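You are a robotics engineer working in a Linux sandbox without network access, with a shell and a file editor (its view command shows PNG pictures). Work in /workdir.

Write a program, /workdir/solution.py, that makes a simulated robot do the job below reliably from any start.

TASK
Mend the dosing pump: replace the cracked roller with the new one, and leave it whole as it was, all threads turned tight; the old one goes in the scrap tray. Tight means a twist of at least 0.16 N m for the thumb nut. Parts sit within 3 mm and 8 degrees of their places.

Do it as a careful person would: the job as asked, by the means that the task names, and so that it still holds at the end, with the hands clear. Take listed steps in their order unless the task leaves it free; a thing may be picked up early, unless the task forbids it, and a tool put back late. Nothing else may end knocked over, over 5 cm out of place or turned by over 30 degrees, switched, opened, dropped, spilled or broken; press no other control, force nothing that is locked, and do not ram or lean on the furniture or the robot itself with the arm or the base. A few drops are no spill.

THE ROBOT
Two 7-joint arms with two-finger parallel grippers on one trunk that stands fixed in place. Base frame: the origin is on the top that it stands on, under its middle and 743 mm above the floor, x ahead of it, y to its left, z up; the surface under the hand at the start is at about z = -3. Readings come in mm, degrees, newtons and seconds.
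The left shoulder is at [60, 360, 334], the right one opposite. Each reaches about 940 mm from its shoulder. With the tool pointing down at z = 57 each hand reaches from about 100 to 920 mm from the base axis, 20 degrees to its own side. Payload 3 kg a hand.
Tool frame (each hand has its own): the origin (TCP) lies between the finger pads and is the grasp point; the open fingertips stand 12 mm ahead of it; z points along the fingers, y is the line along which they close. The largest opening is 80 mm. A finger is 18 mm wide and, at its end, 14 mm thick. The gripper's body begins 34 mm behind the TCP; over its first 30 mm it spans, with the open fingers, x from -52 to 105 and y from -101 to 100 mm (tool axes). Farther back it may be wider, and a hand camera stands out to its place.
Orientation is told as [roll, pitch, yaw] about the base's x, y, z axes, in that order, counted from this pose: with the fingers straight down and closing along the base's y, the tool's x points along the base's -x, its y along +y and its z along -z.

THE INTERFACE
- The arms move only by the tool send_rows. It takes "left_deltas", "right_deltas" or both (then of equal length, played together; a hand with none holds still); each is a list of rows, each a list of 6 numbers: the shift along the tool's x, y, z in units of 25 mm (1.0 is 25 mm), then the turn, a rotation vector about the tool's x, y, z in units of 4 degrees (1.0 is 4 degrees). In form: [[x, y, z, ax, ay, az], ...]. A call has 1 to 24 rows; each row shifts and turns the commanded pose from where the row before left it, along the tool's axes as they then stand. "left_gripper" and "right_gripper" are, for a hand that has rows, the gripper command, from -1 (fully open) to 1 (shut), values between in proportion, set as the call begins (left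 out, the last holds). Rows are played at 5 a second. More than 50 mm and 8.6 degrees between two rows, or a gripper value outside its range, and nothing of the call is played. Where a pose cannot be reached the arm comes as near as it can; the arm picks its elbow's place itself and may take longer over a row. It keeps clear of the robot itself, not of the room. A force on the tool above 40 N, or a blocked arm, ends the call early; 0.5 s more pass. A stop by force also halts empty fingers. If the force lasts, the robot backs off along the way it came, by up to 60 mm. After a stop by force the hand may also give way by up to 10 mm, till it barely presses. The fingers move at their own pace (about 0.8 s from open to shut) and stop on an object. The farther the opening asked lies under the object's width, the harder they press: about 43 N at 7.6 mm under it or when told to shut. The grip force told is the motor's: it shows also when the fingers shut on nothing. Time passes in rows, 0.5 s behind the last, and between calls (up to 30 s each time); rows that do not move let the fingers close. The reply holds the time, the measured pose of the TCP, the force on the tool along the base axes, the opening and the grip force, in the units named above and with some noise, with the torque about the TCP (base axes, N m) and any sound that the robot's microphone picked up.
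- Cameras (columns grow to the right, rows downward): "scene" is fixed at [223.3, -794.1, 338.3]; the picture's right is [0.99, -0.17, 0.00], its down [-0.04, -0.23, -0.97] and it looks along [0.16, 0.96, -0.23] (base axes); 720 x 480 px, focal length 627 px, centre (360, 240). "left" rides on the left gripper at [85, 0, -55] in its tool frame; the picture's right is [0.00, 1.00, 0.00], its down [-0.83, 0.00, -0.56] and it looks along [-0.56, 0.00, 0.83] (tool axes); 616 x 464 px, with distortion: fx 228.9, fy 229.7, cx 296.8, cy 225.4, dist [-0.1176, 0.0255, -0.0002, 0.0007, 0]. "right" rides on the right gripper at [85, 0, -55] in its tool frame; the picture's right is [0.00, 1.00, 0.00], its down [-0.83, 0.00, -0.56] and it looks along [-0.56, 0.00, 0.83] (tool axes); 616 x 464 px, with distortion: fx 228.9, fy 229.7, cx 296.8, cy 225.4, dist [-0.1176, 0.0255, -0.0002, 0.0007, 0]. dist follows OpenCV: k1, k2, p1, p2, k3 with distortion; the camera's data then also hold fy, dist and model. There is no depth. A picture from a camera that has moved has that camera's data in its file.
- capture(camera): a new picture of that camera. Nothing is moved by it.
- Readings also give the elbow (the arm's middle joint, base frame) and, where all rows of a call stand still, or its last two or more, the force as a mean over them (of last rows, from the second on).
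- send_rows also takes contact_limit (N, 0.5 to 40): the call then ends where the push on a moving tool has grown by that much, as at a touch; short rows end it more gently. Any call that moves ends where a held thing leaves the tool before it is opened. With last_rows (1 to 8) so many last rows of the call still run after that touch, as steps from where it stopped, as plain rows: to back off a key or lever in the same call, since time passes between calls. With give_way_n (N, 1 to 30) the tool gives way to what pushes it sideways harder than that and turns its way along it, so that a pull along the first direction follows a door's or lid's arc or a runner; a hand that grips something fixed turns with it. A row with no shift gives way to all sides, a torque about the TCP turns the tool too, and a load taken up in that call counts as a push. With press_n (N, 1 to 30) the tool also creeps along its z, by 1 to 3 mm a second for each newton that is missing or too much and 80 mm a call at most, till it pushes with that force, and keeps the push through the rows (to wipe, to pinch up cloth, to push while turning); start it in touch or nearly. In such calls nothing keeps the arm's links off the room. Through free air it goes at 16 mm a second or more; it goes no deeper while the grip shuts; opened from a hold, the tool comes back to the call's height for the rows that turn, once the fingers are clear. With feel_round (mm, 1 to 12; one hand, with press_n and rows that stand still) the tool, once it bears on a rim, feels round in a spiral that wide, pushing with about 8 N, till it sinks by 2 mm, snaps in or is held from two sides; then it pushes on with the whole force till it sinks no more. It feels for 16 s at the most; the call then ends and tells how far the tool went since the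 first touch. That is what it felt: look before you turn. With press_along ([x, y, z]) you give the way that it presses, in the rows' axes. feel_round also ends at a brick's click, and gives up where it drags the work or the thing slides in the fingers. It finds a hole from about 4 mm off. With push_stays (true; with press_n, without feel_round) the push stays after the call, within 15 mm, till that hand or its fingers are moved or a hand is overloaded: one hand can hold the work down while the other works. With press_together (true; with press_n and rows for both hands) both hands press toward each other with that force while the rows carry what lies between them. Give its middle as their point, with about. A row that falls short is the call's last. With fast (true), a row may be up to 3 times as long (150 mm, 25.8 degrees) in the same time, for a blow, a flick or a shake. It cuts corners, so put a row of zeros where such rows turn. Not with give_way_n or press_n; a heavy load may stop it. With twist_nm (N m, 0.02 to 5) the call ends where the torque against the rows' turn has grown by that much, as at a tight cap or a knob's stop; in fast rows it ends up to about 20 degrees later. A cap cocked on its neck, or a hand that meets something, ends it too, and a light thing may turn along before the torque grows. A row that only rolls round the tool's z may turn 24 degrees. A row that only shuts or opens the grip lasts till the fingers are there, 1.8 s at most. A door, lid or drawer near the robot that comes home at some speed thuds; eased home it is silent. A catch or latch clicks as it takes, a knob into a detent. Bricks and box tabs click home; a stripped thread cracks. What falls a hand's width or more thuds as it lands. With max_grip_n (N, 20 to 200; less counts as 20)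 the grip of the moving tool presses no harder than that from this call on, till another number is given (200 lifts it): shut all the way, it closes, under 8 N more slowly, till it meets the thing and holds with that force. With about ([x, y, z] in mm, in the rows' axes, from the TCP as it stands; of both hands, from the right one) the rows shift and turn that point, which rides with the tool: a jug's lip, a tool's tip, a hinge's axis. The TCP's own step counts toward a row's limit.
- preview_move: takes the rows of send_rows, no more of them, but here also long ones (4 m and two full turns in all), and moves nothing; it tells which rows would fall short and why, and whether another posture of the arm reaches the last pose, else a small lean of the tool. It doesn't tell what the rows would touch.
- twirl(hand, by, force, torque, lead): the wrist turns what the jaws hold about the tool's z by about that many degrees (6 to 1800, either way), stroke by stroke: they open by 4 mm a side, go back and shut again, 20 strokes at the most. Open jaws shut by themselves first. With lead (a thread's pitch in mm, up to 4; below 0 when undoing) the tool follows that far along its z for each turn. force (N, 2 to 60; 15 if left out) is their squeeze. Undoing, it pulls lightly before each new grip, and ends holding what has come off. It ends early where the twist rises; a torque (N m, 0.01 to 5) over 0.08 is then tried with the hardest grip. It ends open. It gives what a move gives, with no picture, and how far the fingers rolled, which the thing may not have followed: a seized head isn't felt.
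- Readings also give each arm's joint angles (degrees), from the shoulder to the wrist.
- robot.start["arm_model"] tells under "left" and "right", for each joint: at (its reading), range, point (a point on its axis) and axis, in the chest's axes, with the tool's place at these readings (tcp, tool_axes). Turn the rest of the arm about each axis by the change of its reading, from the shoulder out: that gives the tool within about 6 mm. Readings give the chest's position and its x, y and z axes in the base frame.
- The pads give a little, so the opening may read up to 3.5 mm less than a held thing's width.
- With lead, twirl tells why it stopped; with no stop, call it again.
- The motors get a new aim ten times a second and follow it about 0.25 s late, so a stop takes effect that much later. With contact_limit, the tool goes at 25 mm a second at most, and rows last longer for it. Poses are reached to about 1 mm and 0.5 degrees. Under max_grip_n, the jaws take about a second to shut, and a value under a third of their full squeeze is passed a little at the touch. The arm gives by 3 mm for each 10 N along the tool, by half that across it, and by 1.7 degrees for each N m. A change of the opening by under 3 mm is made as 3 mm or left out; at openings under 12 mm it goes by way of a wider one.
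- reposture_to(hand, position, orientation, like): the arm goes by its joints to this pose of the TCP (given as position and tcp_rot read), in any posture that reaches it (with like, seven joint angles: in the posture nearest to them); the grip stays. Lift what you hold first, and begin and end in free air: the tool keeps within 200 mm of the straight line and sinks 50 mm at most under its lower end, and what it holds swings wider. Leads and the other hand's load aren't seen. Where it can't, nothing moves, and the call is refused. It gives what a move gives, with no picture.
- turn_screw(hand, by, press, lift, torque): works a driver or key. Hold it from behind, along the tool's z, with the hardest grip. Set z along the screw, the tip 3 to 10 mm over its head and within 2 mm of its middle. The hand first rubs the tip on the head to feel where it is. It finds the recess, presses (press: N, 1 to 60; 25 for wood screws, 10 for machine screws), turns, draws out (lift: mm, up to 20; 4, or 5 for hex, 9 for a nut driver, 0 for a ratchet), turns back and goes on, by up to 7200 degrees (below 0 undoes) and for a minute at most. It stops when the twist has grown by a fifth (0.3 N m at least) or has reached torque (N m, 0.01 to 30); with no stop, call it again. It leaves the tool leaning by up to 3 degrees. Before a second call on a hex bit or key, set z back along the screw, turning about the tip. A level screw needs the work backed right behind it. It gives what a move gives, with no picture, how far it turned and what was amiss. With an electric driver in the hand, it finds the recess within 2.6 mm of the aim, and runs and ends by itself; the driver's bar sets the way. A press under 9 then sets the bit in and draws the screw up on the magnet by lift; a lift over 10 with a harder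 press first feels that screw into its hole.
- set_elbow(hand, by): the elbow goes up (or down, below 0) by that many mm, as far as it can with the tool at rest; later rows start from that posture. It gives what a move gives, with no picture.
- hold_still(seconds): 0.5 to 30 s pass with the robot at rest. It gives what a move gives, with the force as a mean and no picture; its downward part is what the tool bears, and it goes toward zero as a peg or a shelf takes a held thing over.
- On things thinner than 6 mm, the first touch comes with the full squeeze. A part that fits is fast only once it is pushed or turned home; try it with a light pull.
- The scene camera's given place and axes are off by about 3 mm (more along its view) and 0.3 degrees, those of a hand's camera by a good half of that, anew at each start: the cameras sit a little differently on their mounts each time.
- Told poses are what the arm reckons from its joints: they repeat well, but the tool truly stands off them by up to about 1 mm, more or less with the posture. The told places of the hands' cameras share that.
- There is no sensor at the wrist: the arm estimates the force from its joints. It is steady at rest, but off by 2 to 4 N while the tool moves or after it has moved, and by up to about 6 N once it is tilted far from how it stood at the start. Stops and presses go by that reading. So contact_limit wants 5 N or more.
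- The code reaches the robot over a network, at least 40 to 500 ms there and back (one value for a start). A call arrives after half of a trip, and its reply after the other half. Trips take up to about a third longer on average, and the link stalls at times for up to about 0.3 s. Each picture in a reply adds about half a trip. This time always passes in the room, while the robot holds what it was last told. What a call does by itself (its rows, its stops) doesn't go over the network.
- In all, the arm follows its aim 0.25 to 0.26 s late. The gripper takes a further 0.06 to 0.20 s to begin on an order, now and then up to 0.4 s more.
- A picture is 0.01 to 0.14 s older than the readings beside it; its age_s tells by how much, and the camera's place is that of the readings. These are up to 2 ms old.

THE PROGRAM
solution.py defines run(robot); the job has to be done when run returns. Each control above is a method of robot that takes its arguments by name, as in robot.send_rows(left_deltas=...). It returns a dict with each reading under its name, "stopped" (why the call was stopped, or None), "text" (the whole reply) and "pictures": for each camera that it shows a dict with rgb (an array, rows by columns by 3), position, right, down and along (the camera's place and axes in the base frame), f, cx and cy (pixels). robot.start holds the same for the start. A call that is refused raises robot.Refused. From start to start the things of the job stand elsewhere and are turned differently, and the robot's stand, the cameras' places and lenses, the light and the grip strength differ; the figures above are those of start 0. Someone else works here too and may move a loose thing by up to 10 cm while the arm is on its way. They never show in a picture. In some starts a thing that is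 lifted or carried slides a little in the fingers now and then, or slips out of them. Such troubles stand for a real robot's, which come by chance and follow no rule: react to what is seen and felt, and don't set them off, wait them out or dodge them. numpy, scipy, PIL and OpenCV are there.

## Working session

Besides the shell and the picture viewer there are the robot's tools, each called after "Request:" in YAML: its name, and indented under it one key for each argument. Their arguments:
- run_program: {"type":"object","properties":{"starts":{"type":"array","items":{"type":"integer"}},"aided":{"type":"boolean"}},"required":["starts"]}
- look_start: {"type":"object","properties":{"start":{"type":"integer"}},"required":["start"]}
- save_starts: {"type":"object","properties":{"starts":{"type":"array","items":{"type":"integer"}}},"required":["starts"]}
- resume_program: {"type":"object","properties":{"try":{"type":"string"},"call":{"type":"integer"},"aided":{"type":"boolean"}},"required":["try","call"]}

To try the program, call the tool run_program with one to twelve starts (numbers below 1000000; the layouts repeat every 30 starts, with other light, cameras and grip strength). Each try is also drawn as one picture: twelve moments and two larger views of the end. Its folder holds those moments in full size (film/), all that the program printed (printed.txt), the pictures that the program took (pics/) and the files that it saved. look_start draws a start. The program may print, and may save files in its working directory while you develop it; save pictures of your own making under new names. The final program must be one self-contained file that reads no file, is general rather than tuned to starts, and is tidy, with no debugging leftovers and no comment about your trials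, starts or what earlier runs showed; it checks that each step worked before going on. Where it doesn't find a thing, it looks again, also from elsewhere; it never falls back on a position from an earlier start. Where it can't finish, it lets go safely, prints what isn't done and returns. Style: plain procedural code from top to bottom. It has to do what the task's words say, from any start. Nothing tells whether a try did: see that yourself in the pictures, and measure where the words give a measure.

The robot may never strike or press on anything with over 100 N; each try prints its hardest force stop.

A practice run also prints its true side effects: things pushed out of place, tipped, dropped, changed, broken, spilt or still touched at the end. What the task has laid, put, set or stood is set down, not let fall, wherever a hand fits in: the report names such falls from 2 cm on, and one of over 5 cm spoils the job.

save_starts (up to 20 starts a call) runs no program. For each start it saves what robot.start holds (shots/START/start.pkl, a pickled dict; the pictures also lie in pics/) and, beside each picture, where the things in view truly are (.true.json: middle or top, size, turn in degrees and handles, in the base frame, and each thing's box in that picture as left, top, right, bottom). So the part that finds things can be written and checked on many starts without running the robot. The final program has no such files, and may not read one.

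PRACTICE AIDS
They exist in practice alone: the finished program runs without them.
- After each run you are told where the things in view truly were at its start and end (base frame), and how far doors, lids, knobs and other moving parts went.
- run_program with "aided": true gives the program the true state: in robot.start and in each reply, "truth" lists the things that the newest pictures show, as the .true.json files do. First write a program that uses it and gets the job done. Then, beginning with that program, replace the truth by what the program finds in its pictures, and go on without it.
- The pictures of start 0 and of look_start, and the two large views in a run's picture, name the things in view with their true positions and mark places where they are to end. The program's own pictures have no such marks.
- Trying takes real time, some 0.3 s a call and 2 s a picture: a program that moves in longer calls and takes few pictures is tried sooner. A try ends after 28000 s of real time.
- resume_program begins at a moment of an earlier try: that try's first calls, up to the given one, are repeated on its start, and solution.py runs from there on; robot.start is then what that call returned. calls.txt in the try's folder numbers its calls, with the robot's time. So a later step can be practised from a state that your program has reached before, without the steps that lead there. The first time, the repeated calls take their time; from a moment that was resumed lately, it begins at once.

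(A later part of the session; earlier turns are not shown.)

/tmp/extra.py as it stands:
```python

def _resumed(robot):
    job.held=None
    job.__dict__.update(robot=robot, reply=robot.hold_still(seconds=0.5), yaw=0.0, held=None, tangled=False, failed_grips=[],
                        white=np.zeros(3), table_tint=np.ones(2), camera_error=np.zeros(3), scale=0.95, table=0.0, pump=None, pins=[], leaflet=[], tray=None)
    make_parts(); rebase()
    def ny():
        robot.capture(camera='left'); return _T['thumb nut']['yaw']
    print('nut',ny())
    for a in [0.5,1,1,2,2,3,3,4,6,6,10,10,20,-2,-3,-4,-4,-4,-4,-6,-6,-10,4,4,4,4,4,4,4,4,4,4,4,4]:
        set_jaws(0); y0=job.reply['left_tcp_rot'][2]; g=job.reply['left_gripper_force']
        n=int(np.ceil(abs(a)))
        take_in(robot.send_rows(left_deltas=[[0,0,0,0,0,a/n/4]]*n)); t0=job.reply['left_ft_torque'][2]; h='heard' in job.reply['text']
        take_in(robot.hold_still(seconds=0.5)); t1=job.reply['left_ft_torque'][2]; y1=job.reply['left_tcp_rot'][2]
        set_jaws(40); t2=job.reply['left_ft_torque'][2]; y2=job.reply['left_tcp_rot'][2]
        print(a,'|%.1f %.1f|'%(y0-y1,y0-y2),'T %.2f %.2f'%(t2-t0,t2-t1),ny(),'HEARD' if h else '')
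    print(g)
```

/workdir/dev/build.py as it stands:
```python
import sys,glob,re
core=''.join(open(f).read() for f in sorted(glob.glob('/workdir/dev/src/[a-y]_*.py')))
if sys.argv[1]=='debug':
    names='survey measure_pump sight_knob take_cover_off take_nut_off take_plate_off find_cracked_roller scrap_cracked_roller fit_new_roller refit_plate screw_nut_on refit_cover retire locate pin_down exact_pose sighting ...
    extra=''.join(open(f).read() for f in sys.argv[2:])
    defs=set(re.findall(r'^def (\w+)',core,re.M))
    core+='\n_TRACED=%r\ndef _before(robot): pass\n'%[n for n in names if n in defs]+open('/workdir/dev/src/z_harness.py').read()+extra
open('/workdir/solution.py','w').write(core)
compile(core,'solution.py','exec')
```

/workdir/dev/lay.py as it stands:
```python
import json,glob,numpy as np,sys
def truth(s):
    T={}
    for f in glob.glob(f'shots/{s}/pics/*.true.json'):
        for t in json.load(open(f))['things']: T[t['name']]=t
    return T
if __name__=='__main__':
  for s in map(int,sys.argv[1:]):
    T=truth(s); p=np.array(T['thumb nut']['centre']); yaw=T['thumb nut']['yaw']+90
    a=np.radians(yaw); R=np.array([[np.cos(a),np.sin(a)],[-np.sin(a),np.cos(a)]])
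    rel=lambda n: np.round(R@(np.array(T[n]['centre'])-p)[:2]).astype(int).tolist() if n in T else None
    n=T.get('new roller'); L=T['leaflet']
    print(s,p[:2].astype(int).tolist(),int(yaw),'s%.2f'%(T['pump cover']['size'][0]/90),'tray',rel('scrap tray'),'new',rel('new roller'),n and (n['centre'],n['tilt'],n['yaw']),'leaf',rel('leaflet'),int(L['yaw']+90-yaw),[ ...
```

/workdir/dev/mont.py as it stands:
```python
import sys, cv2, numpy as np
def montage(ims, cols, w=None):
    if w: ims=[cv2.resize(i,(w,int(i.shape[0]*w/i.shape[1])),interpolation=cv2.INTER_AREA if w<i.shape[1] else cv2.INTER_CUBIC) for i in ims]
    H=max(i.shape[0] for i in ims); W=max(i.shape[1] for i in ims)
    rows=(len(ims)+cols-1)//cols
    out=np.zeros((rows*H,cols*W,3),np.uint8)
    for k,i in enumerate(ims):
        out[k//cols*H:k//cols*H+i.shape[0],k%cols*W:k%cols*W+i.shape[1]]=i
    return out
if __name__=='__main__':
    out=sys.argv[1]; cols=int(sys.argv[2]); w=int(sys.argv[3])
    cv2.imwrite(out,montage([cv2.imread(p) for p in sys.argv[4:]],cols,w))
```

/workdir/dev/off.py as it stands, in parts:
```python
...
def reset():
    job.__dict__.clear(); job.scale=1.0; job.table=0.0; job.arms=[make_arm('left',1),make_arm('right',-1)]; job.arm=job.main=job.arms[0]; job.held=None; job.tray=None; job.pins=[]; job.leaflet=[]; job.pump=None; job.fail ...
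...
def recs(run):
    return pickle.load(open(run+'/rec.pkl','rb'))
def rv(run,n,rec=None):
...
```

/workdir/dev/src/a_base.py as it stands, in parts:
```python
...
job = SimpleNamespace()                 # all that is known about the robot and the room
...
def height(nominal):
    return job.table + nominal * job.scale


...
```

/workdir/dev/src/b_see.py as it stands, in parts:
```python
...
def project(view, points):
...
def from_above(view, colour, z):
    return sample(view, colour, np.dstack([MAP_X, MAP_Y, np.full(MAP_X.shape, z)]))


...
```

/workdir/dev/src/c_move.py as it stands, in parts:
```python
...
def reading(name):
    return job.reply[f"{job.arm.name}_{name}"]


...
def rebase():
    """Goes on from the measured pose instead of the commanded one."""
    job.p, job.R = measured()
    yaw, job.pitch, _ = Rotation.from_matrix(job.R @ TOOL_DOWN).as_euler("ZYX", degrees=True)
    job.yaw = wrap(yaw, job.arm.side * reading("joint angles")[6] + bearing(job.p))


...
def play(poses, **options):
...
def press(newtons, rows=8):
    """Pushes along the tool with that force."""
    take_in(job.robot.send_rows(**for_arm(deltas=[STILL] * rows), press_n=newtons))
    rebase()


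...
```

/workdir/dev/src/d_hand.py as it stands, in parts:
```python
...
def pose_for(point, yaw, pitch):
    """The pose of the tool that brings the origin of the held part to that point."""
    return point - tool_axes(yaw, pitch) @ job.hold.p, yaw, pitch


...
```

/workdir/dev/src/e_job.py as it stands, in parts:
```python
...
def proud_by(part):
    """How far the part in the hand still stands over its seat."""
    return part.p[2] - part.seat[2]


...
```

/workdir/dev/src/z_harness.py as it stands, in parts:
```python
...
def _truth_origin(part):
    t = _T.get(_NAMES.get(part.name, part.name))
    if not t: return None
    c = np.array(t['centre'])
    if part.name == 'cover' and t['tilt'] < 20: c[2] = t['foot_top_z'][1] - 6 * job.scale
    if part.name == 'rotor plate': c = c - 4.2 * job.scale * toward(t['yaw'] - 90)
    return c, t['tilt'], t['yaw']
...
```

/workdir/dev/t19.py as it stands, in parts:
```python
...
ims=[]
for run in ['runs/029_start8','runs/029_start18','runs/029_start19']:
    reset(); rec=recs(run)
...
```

View /workdir/runs/030_start28/film.png

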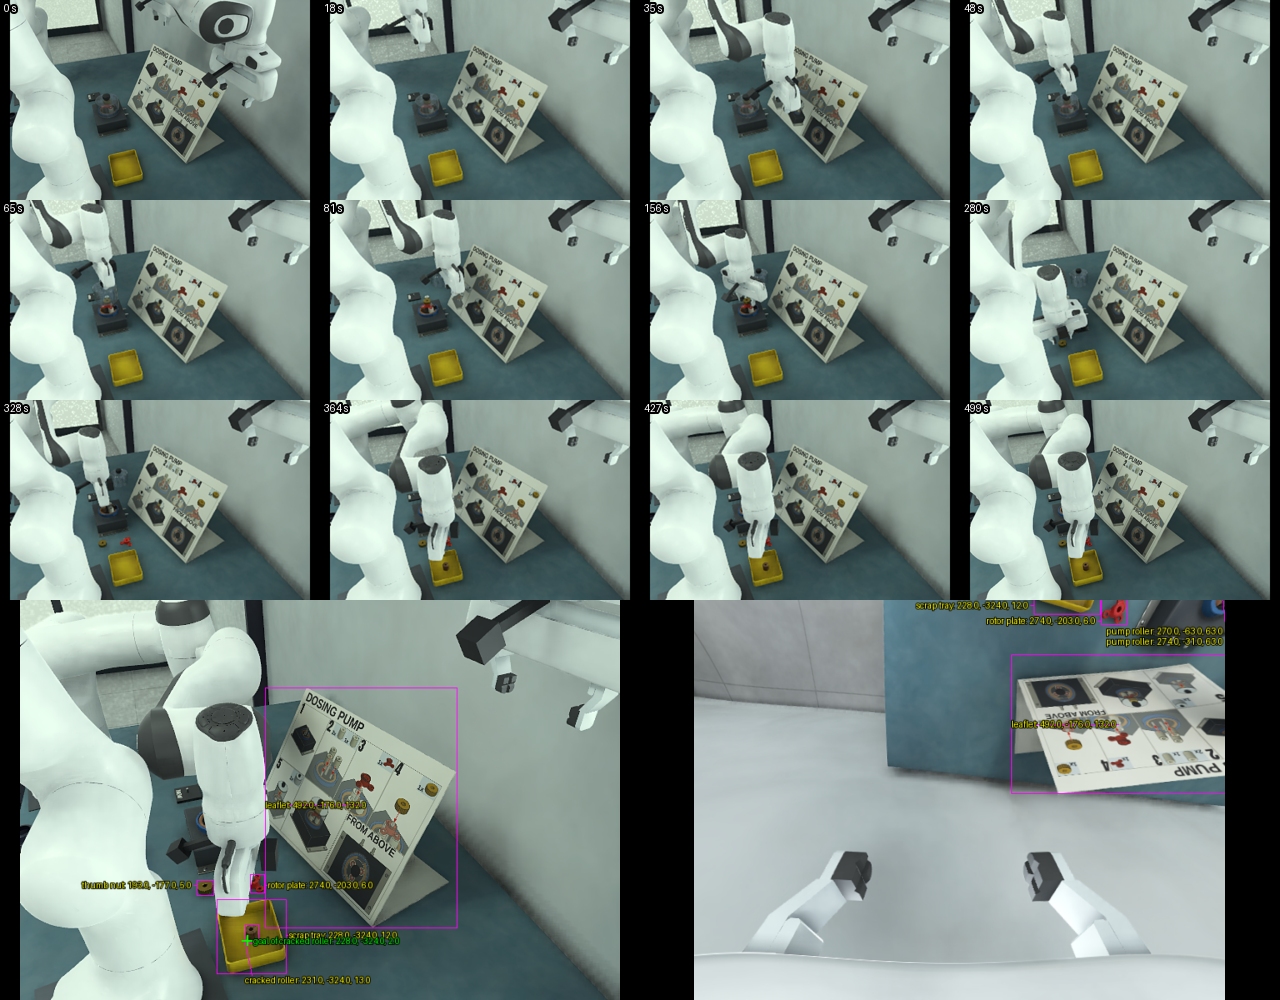

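```bash
cd /workdir/dev; f=runs/030_start28/log.txt; n=$(grep -n "out of reach" $f | head -1 | cut -d: -f1); sed -n "$((n-9)),$((n+6))p" $f | cut -c1-290; echo; f=runs/030_start27/log.txt; grep -n "set_down\|pin_down\|TROUBLE\|^> " $f | sed -n '1,200p' | grep -A30 "> screw_nut_on" | cut -c1-150 | head -30; grep -n -m3 "> set_down" $f;  n=$(grep -n "falls short of" $f | sed -n 1p | cut -d: -f1); sed -n "$((n-8)),$((n+6))p" $f | cut -c1-300; cat t11.py
```

```text
  > set_down [[231.6, -324.2, 26.2],-30.00,0] 
    . 134 346s L send_ 4  [231.0, -324.1, 135.5] [-0.1, -0.1, -29.9] q[26.0, 84.0, 86.0] F [0.0, 1.0, 2.0] w 18.5   HOLD cracked roller err [1.1, -0.4, 0.9] tilt 0
    . 135 347s L send_ 5  [231.0, -323.8, 41.7] [-0.1, -0.1, -30.3] q[28.0, 84.0, 73.0] F [0.0, -0.0, 2.0] w 18.5   HOLD cracked roller err [1.4, 0.2, 1.1] tilt 0
    . 136 350s L send_ 13 {'limit': 6.0} [231.3, -324.4, 26.0] [-0.1, 0.0, -30.2] q[30.0, 83.0, 69.0] F [-1.0, -1.0, 2.0] w 18.5  ["stopped in row 11 (left hand): the force on the tool changed by as much as was asked; the commanded pose now lies on the row's line, as far along as the tool 
    . 137 351s L send_ 1 {'gripper': 0.19} [231.4, -324.3, 25.9] [-0.1, 0.0, -30.2] q[30.0, 83.0, 69.0] F [-1.0, -1.0, 1.0] w 32.6   
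    . 138 352s L send_ 3  [231.1, -323.6, 50.8] [-0.1, -0.1, -30.3] q[29.0, 80.0, 70.0] F [-1.0, 0.0, 0.0] w 32.6   
  > locate cracked roller @143
    > pin_down cracked roller [231.4, -324.5, 13.4] 
      > straighten_arm 
        . 139 354s L send_ 9  [230.8, -324.1, 118.8] [-0.1, -0.1, -29.8] q[28.0, 76.0, 75.0] F [1.0, -0.0, 2.0] w 32.6  ['left hand out of reach, approached as far as the arm can: row 3 (row 3: the arm would meet the other arm; short by 32.0 mm and 0.0 degrees)'] 
        !! TROUBLE the arm falls short of its aim
      . pic 23 call 140
      > straighten_arm 
        . 141 355s L send_ 7  [230.8, -324.1, 118.5] [-0.1, 0.0, -29.8] q[28.0, 76.0, 75.0] F [1.0, -0.0, 2.0] w 32.6  ['left hand out of reach, approached as far as the arm can: row 1 (row 1: the arm would meet the other arm; short by 33.0 mm and 0.0 degrees)'] 
        !! TROUBLE the arm falls short of its aim
      . pic 24 call 142

500:> screw_nut_on @323
503:      > pin_down thumb nut [236.7, 237.0, 0.2] 
519:      < pin_down True EST thumb nut [238.2, 236.2, 0.7] err [1.2, -0.8, 0.7] truetilt 0
535:      > pin_down thumb nut [238.2, 236.2, 0.7] 
551:      < pin_down False EST thumb nut [238.2, 236.2, 0.7] err [60.2, -27.8, 0.7] truetilt 0
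561:      > pin_down thumb nut [178.8, 263.1, -0.2] 
576:      < pin_down True EST thumb nut [179.6, 263.0, 0.7] err [1.6, -1.0, 0.7] truetilt 0
610:        !! TROUBLE there is no room to grip the thumb nut
611:      !! TROUBLE there is no room to grip the thumb nut
612:    !! TROUBLE there is no room to grip the thumb nut
613:  !! TROUBLE there is no room to grip the thumb nut
614:> draw_back @394
616:> screw_nut_on @395
623:      > pin_down thumb nut [179.6, 263.0, 0.7] 
640:      < pin_down True EST thumb nut [179.1, 262.6, 0.7] err [1.1, -1.4, 0.7] truetilt 0
667:      > set_down [[411.6, -218.0, 9.7],-15.00,40.00] 
675:        !! TROUBLE the arm falls short of its aim
676:      !! TROUBLE the arm falls short of its aim
677:    !! TROUBLE the arm falls short of its aim
678:  !! TROUBLE the arm falls short of its aim
679:> draw_back @433
682:> draw_back @435
685:> draw_back @437
688:> draw_back @439
691:> draw_back @441
694:> draw_back @443
700:> retire @448
89:    > set_down [[191.9, 71.0, 66.4],0.00,0.30] 
146:    > set_down [[237.0, 236.0, 7.3],-30.00,-0.50] 
182:    > set_down [[312.1, -48.8, 11.7],60.87,-0.10] 
      > set_down [[411.6, -218.0, 9.7],-15.00,40.00] 
        . 386 718s L send_ 4  [180.2, 260.1, 120.0] [0.4, 40.1, -45.0]  F [1.0, 1.0, -1.0] w 27.9   HOLD thumb nut err [0.9, -0.3, 2.1] tilt 0
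        . 387 724s L send_ 24  [402.3, -175.7, 119.0] [0.5, 39.8, -17.5]  F [0.0, 1.0, -0.0] w 27.9   HOLD thumb nut err [1.5, -0.4, 2.6] tilt 0
        . 388 725s L send_ 2  [408.8, -218.4, 118.5] [0.4, 39.8, -14.9]  F [-0.0, 0.0, 1.0] w 27.9   HOLD thumb nut err [1.2, -1.2, 1.7] tilt 0
        . 389 726s L send_ 5  [409.2, -219.1, 24.1] [0.4, 39.8, -15.0]  F [-1.0, 1.0, 0.0] w 27.9   HOLD thumb nut err [1.3, -0.6, 2.5] tilt 0
        . 390 729s L send_ 13 {'limit': 6.0} [408.6, -218.8, 9.5] [0.4, 39.8, -15.0]  F [-0.0, 0.0, 1.0] w 27.9  ["stopped in row 11 (left hand): the force on the tool changed by as much as was asked; the commanded pose now lies on the row's line, as far along as the tool got"] HOLD thumb nut err [1
        . 391 730s L send_ 1 {'gripper': -0.03} [408.6, -218.7, 9.3] [0.4, 39.8, -15.0]  F [-0.0, 0.0, 1.0] w 41.0   
        . 392 732s L send_ 3  [420.5, -221.3, 25.2] [-0.1, 40.0, -15.2]  F [-0.0, 0.0, 0.0] w 41.0  ['left hand out of reach, approached as far as the arm can: row 3 (row 3: the arm is stretched; short by 5.0 mm and 0.0 degrees)'] 
        !! TROUBLE the arm falls short of its aim
      !! TROUBLE the arm falls short of its aim
    !! TROUBLE the arm falls short of its aim
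  !! TROUBLE the arm falls short of its aim
> draw_back @433
  . 393 734s L send_ 7  [420.8, -220.6, 55.8] [0.0, 40.1, -15.2]  F [0.0, 0.0, -0.0] w 41.0   
. 394 736s L send_ 9  [420.3, -219.5, 252.4] [-0.1, 40.0, -15.2]  F [0.0, 0.0, 1.0] w 41.0  ['left hand out of reach, approached as far as the arm can: row 7 (row 7: the arm is stretched; short by 33.0 mm and 0.0 degrees)'] 
import pickle,sys,numpy as np
rec=pickle.load(open(sys.argv[1]+'/rec.pkl','rb'))
last={};n=0
for name,r in rec:
    if name!='preview_move': n+=1
    for t in r.get('truth') or []:
        if t['name'] in sys.argv[2:]:
            k=(tuple(t['centre']),t['tilt'],t['yaw'])
            if last.get(t['name'])!=k: print(n,name,t['name'],k,r.get('left_position'),r.get('left_tcp_rot')); last[t['name']]=k
```

```bash
cd /workdir/dev; cat > t20.py <<'EOF'
from off import *
ims=[]
X,Y=np.meshgrid(np.arange(900,-100,-4.),np.arange(800,-800,-4.),indexing='ij')
for run in ['runs/030_start28','runs/029_start18','runs/030_start9','runs/030_start25']:
    reset(); rec=recs(run)
    v=rv(run,2,rec)
    z=v['truth']['leaflet']['foot_top_z'][0]
    px=project(v,np.dstack([X,Y,0*X+z]).reshape(-1,3)).astype(np.float32).reshape(*X.shape,2)
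    im=cv2.remap(v['rgb'][...,::-1].copy(),px,None,cv2.INTER_LINEAR)
    for x in range(0,900,100): cv2.line(im,(0,(900-x)//4),(8,(900-x)//4),(0,0,255)); cv2.putText(im,str(x),(10,(900-x)//4+4),0,.35,(0,0,255)); im[(900-x)//4,::25]=(0,0,255)
    ims.append(cv2.resize(im,None,fx=1.5,fy=1.5))
cv2.imwrite('m.png',montage(ims,2))
EOF
python t20.py
```

```text
(no output)
```

View /workdir/dev/m.png

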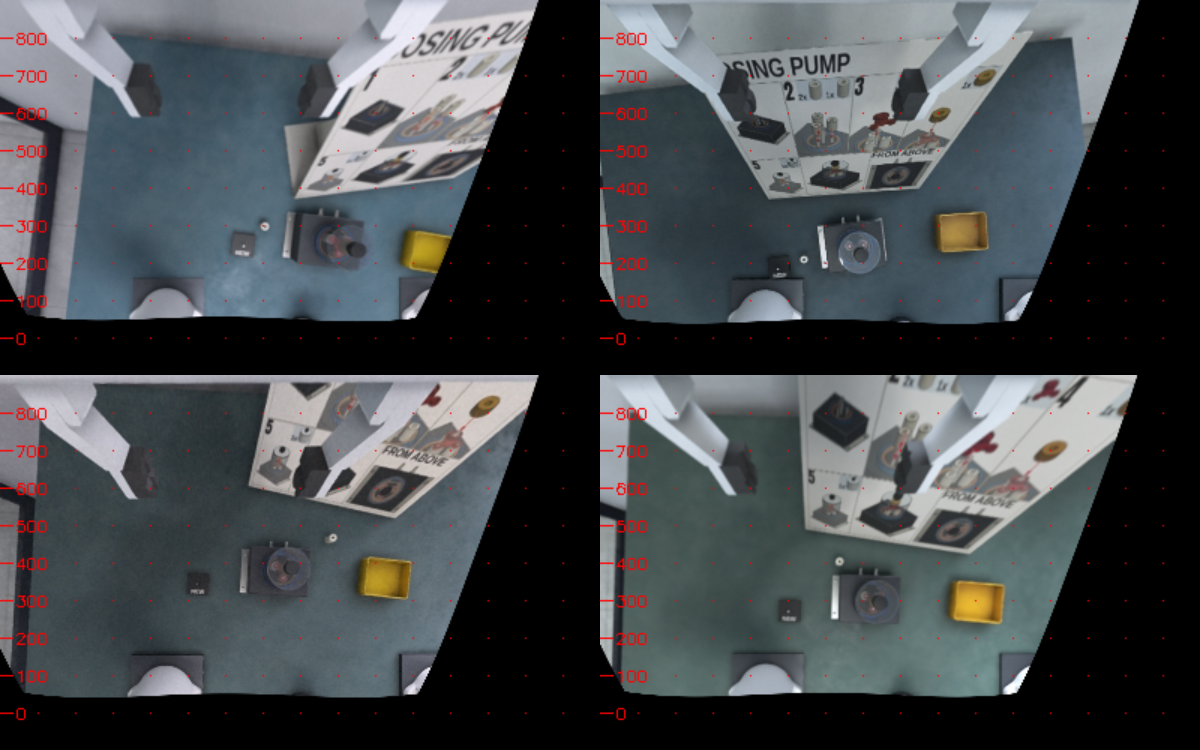

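```bash
cd /workdir/dev; cat > t21.py <<'EOF'
from off import *
import re
ims=[]
for run in ['runs/030_start25','runs/030_start27','runs/030_start11']:
    reset(); rec=recs(run)
    L=open(run+'/log.txt').read()
    ns=[int(x) for x in re.findall(r'pic (\d+) call \d+\n\s+> find_tray \[view\]',L)]
    for n in ns[:2]:
        v=rv(run,n,rec)
        m=(from_above(v,'yellow',height(14))>0.25).astype(np.uint8)
        o=max(cv2.findContours(m,cv2.RETR_EXTERNAL,cv2.CHAIN_APPROX_NONE)[0],key=cv2.contourArea)
        print(run,n,(np.array(cv2.minAreaRect(o)[1])+1)*1.5)
        if n==ns[0]: ims+=[v['rgb'][...,::-1],np.dstack([(v['yellow']*v['open']*255).astype(np.uint8)]*3)]
cv2.imwrite('m.png',montage(ims,2,450))
EOF
python t21.py; cat > ins.py <<'EOF'
import sys,glob,re
for f in sorted(sum([glob.glob(f'runs/{r}_start*/log.txt') for r in sys.argv[1:]],[])):
    L=open(f).read()
    for m in re.finditer(r'> feed_on new roller(.*?)< feed_on None(.*?)\n(.*?> push_home new roller.*?\n.*?\n)',L,re.S):
        zs=re.findall(r'\[[-\d.]+, [-\d.]+, ([-\d.]+)\] \[.*?F \[.*?, ([-\d.]+)\] w',m.group(3))
        print(f[5:-8],'tries',m.group(1).count("'limit'"),m.group(2)[-40:],zs,re.findall(r'note_seat cracked roller \[.*?, ([\d.]+)\]',L))
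EOF
python ins.py 028 029 030
```

```text
runs/030_start25 23 [65.52806282 80.72538757]
runs/030_start25 28 [65.73510361 75.92038536]
runs/030_start27 23 [65.79829216 53.85947227]
runs/030_start27 27 [54.  64.5]
runs/030_start11 23 [67.27202797 54.93976593]
runs/030_start11 27 [67.27202797 54.93976593]
028_start10 tries 0 .6, 63.2] err [0.2, 0.4, 0.2] truetilt 2 [('74.9', '4.0'), ('67.1', '4.0'), ('66.8', '2.0'), ('64.3', '11.0')] ['51.7']
028_start2 tries 0 , 66.9] err [-0.1, -0.6, 0.9] truetilt 1 [('78.0', '-0.0'), ('70.4', '2.0'), ('70.3', '-1.0'), ('67.0', '11.0')] ['55.7']
028_start7 tries 0 .5, 66.7] err [0.8, 0.5, 0.7] truetilt 0 [('78.8', '-2.0'), ('71.4', '3.0'), ('71.5', '-0.0'), ('68.3', '11.0')] ['55.5']
029_start18 tries 2 7, 65.4] err [0.3, -0.3, 0.4] truetilt 1 [('78.2', '-2.0'), ('69.6', '1.0'), ('69.3', '-2.0'), ('65.7', '10.0')] ['52.9']
030_start11 tries 5 3, 69.5] err [-0.7, 0.3, 0.5] truetilt 0 [('80.8', '2.0'), ('72.1', '3.0'), ('72.0', '0.0'), ('70.9', '12.0')] ['58.3']
030_start19 tries 6 7, 67.3] err [0.2, -0.3, 0.3] truetilt 0 [('78.5', '-1.0'), ('74.6', '6.0'), ('73.6', '1.0'), ('70.1', '10.0')] ['57.0']
030_start24 tries 1 6, 72.0] err [0.7, -0.4, 1.0] truetilt 0 [('84.0', '3.0'), ('76.1', '3.0'), ('75.8', '2.0'), ('73.7', '11.0')] ['61.3']
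030_start27 tries 1 8, 67.7] err [1.0, -0.2, 0.7] truetilt 0 [('79.3', '-2.0'), ('71.8', '2.0'), ('73.0', '2.0'), ('72.8', '12.0')] ['55.8']
030_start27 tries 5 1, 66.4] err [-0.3, 0.1, 1.4] truetilt 1 [('78.3', '0.0'), ('72.2', '6.0'), ('71.7', '0.0'), ('68.0', '11.0')] ['55.8']
030_start8 tries 1 8, 68.1] err [0.3, -0.2, 1.1] truetilt 0 [('79.1', '1.0'), ('69.8', '2.0'), ('69.7', '1.0'), ('68.6', '11.0')] ['56.8']
030_start9 tries 1 4, 66.8] err [2.2, -0.6, 0.8] truetilt 0 [('80.2', '0.0'), ('71.2', '3.0'), ('71.4', '-1.0'), ('68.0', '11.0')] ['55.5']
```

View /workdir/dev/m.png

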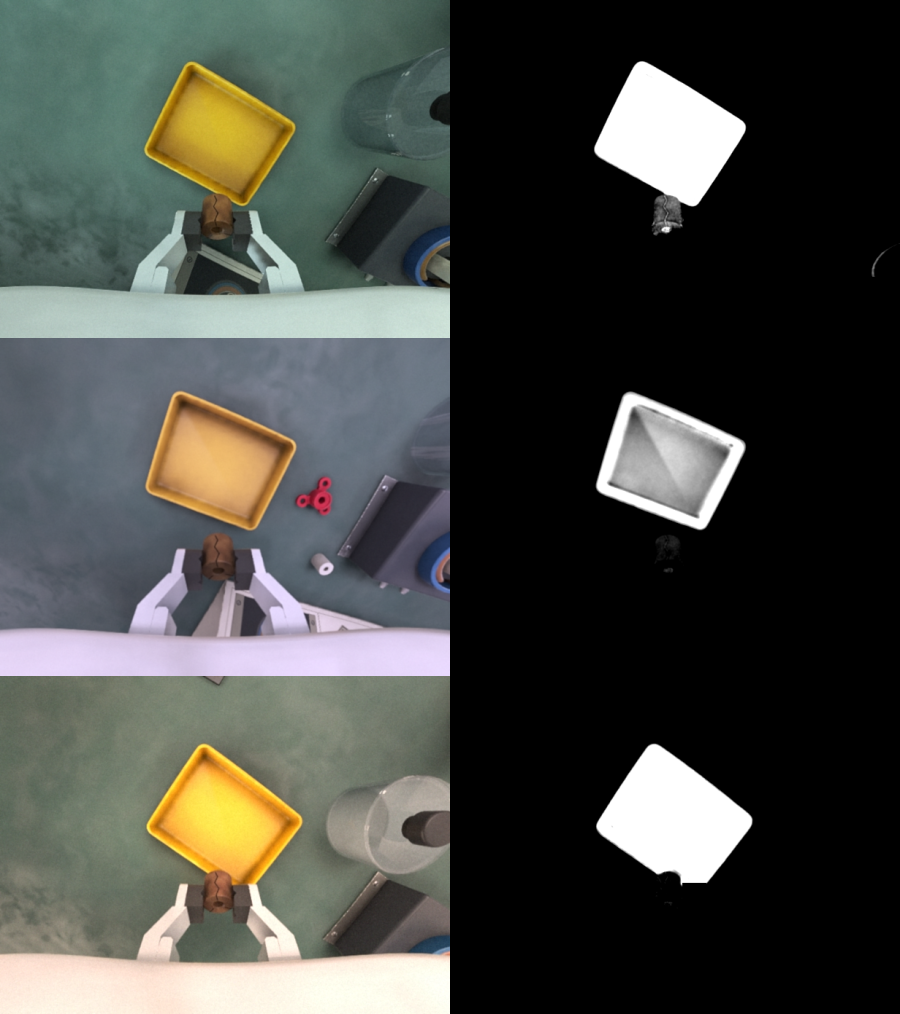

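```bash
cd /workdir/dev; for s in 11 19; do f=runs/030_start$s/log.txt; grep "< sight_knob\|< note_seat" $f | cut -c1-150; n=$(grep -n "> feed_on new roller" $f | tail -1 | cut -d: -f1); sed -n "$((n-2)),$((n+24))p" $f | sed 's/\["stopped.*"\]/STOP/' | grep -v "send_ 1  \|send_ 2  "| cut -c1-170; done
```

```text
  < note_seat None EST cover [283.3, 95.4, 112.8] err [-0.7, -0.6, -0.6] truetilt 0
< sight_knob None EST cover [283.3, 95.4, 112.8] err [-0.7, -0.6, -0.6] truetilt 0 scale 0.940 table -1.9 cam [1.0, -0.0, -0.9]
  < note_seat None EST thumb nut [283.3, 95.4, 87.9] err [-0.7, -0.6, -0.1] truetilt 0
  < note_seat None EST rotor plate [283.4, 95.7, 75.6] err [-0.6, -0.1, -0.3] truetilt 0
  < note_seat None EST cracked roller [266.0, 96.1, 58.3] err [-1.0, 0.1, 0.3] truetilt 0
  < bring_over_seat None EST new roller [266.4, 96.1, 87.1] err [-0.6, 0.1, 1.1] truetilt 0
  > feed_on new roller 11 18 @213
    . 210 403s R send_ 10 {'limit': 9.0} [266.5, 96.6, 94.8] [0.2, -0.7, -2.2]  F [1.0, -1.0, 1.0] w 17.1  STOP HOLD new roller err [-0.6, 0.4, 1.5] tilt 0
    . 211 404s R send_ 8 {'limit': 11.0} [266.2, 96.5, 94.3] [-0.3, -0.6, -2.7]  F [2.0, 0.0, 1.0] w 17.1  STOP HOLD new roller err [-1.0, -0.4, 1.1] tilt 0
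    . 214 408s R send_ 10 {'limit': 9.0} [267.4, 96.1, 95.1] [0.3, -0.2, -2.2]  F [0.0, -1.0, 3.0] w 17.1  STOP HOLD new roller err [-0.8, 0.9, 0.8] tilt 1
    . 215 409s R send_ 8 {'limit': 11.0} [267.3, 96.2, 94.9] [-0.2, -0.1, -2.2]  F [1.0, 0.0, 2.0] w 17.1  STOP HOLD new roller err [-1.0, -0.1, 0.6] tilt 1
    . 218 413s R send_ 9 {'limit': 9.0} [265.5, 96.3, 80.8] [0.0, -0.5, -2.2]  F [1.0, 0.0, 1.0] w 17.1   HOLD new roller err [-0.7, -0.3, 0.5] tilt 0
  < feed_on None EST new roller [265.3, 96.3, 69.5] err [-0.7, 0.3, 0.5] truetilt 0
  . 219 414s R send_ 1 {'limit': 15.0} [264.6, 96.2, 80.8] [0.0, -5.3, -2.3]  F [1.0, 1.0, 2.0] w 17.1   HOLD new roller err [-0.6, -0.1, 0.6] tilt 3
  . 220 415s R send_ 5 {'limit': 9.0} [264.9, 96.0, 72.1] [0.0, -5.4, -2.3]  F [1.0, -1.0, 3.0] w 17.1   HOLD new roller err [-1.2, 0.1, 1.0] tilt 2
  . 221 416s R send_ 1 {'limit': 15.0} [265.7, 96.1, 72.0] [0.0, -1.6, -2.1]  F [-1.0, -2.0, 0.0] w 17.1   HOLD new roller err [-1.2, -0.1, 0.8] tilt 1
  > push_home new roller 12 
    . 222 418s R send_ 10 {'n': 12.0} [265.6, 96.3, 70.9] [0.1, -1.6, -2.1]  F [-3.0, -6.0, 12.0] w 17.1   HOLD new roller err [-1.3, -0.3, 0.7] tilt 1
    . 223 420s R send_ 1 {'gripper': 0.22} [265.6, 96.2, 70.8] [0.1, -1.6, -2.1]  F [-0.0, -2.0, 2.0] w 31.1   
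    > check_seated new roller @228
      . 225 422s R send_ 4  [352.6, 159.9, 128.5] [-0.2, 0.2, -0.3]  F [0.0, -1.0, 1.0] w 31.1   
      . pic 34 call 226
      . 227 424s R send_ 4  [351.4, 29.2, 129.2] [0.0, 0.1, -0.3]  F [3.0, 0.0, 2.0] w 31.1   
      . pic 35 call 228
  < note_seat None EST cover [363.0, 14.2, 115.1] err [-0.0, 0.2, -0.9] truetilt 0
< sight_knob None EST cover [363.0, 14.2, 115.1] err [-0.0, 0.2, -0.9] truetilt 0 scale 1.002 table -7.1 cam [-0.6, 0.8, 2.7]
  < note_seat None EST thumb nut [363.3, 14.2, 88.6] err [0.3, 0.2, -0.4] truetilt 0
  < note_seat None EST rotor plate [363.7, 14.0, 75.6] err [0.5, 0.5, -0.5] truetilt 0
  < note_seat None EST cracked roller [345.3, 11.8, 57.0] err [0.3, -0.2, 0.0] truetilt 0
  < bring_over_seat None EST new roller [345.1, 11.6, 87.9] err [0.1, 0.6, 0.9] truetilt 0
  > feed_on new roller 11 18 @225
    . 220 543s L send_ 10 {'limit': 9.0} [345.3, 11.7, 95.2] [-0.1, -0.5, 7.3]  F [-1.0, 1.0, 0.0] w 18.5  STOP HOLD new roller err [0.2, -0.6, 0.7] tilt 0
    . 221 544s L send_ 8 {'limit': 11.0} [345.2, 11.7, 95.0] [0.0, -0.5, 7.3]  F [-2.0, 1.0, 0.0] w 18.5  STOP HOLD new roller err [0.1, -0.7, 0.5] tilt 0
    . 227 551s L send_ 11 {'limit': 9.0} [348.0, 11.6, 96.7] [0.0, -0.5, 7.3]  F [-1.0, 1.0, -0.0] w 18.5  STOP HOLD new roller err [0.9, -0.5, 0.2] tilt 1
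    . 228 552s L send_ 9 {'limit': 11.0} [347.9, 11.5, 96.7] [0.1, -0.1, 7.3]  F [-1.0, 1.0, -1.0] w 18.5  STOP HOLD new roller err [0.7, -0.4, 0.2] tilt 1
    . 234 559s L send_ 11 {'limit': 9.0} [344.2, 11.6, 95.9] [-0.4, -0.2, 7.3]  F [0.0, 2.0, 0.0] w 18.5  STOP HOLD new roller err [0.0, -0.5, 0.4] tilt 1
    . 235 561s L send_ 9 {'limit': 11.0} [344.5, 11.7, 79.8] [0.2, -0.1, 7.9]  F [3.0, 0.0, 2.0] w 18.5   HOLD new roller err [0.2, 0.3, 0.3] tilt 0
  < feed_on None EST new roller [344.2, 11.7, 67.3] err [0.2, -0.3, 0.3] truetilt 0
  . 236 562s L send_ 1 {'limit': 15.0} [344.2, 11.7, 78.5] [0.3, -5.0, 7.6]  F [5.0, 1.0, -1.0] w 18.5   HOLD new roller err [1.0, 0.3, -0.0] tilt 3
  . 237 564s L send_ 4 {'limit': 9.0} [344.2, 11.6, 74.6] [0.3, -5.0, 7.6]  F [2.0, 4.0, 6.0] w 18.5   HOLD new roller err [-0.0, 0.2, 0.1] tilt 2
  . 238 564s L send_ 1 {'limit': 15.0} [345.1, 12.2, 73.6] [0.3, -1.1, 7.6]  F [0.0, 1.0, 1.0] w 18.5   HOLD new roller err [0.1, -0.3, 0.1] tilt 1
  > push_home new roller 12 
    . 239 567s L send_ 10 {'n': 12.0} [344.9, 11.5, 70.1] [0.1, -1.4, 7.7]  F [-1.0, 5.0, 10.0] w 18.5   HOLD new roller err [0.0, -0.5, 0.6] tilt 1
    . 240 569s L send_ 1 {'gripper': 0.19} [344.8, 11.5, 69.9] [0.1, -1.4, 7.6]  F [-1.0, 2.0, 1.0] w 32.6   
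```

```bash
cd /workdir/dev; cat resume.py; cat > /tmp/b1.py <<'EOF'
new=job.new
print('proud',proud_by(new),job.pitch)
yaw,pitch=job.yaw,0
for lean in (-6,-1):
    play([pose_for(new.p, yaw, pitch+lean)]*4, press_n=12); rebase()
    print('lean',lean,'proud',proud_by(new),reading('contact_force'))
press(12); print('proud',proud_by(new))
EOF
python resume.py 030_start27 213 /tmp/b1.py
```

```text
# resume.py run call bodyfile : builds a debug solution that restores the job state and runs the body
import sys,pickle,base64,zlib,subprocess
run,call,body=sys.argv[1],int(sys.argv[2]),sys.argv[3]
snap=[s for s in pickle.load(open(f'/workdir/dev/runs/{run}/snap.pkl','rb')) if s[0]==call][-1]
code='''
import base64, zlib
def _resumed(robot):
    job.__dict__.update(_pk.loads(zlib.decompress(base64.b64decode(%r))))
    job.robot = robot; job.reply = robot.hold_still(seconds=0.5)
'''%base64.b64encode(zlib.compress(snap[2])).decode()+''.join('    '+l for l in open(body))
open('/tmp/extra.py','w').write(code)
subprocess.run(['python','/workdir/dev/build.py','debug','/tmp/extra.py'],check=True); print(snap[:2])
(213, 'draw_back')
```

Request:
resume_program:
  try: "030_start27"
  call: 213
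  aided: true

```text
start 27: the program ran to its end; ended at 485 s after 4 calls; force stops 0; side effects: dp roller0 is still touched; picture: runs/031_start27/film.png
truly, at the start (base frame, mm): new roller middle [388.0, 2.0, 3.0], turned -114.0 degrees; pump roller middle [322.0, 95.0, 55.0], turned -89.0 degrees; pump roller middle [322.0, 127.0, 55.0], turned -89.0 degrees; rotor plate middle [308.0, 111.0, 73.0], turned -89.0 degrees; thumb nut middle [313.0, 111.0, 86.0], turned -89.0 degrees; pump cover middle [313.0, 111.0, 79.0], turned -89.0 degrees; cracked roller middle [295.0, 111.0, 55.0], turned -89.0 degrees; scrap top [317.0, -169.0, -4.0], turned -92.0 degrees; leaflet middle [565.0, 94.0, 123.0], turned -94.0 degrees; scrap tray middle [317.0, -169.0, 6.0], turned -92.0 degrees
truly, at the end (base frame, mm): new roller middle [295.0, 111.0, 55.0], turned -100.0 degrees; pump roller middle [322.0, 95.0, 55.0], turned -89.0 degrees; pump roller middle [322.0, 127.0, 55.0], turned -89.0 degrees; rotor plate middle [308.0, -48.0, 0.0], turned -89.0 degrees; thumb nut middle [237.0, 237.0, 0.0], turned -135.0 degrees; pump cover middle [191.0, 71.0, 31.0], turned -89.0 degrees; cracked roller middle [318.0, -169.0, 7.0], turned -89.0 degrees; leaflet middle [565.0, 94.0, 123.0], turned -94.0 degrees; scrap tray middle [317.0, -169.0, 6.0], turned -92.0 degrees
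proud 5.349105744175901 -0.6999999999999946
lean -6 proud 0.31499192879035576 [-1.8, -4.4, 13.3]
lean -1 proud 0.15479852200542155 [-3.2, -2.5, 13.2]
proud 0.15479852200542155
clock 485.2 cpu 1
```

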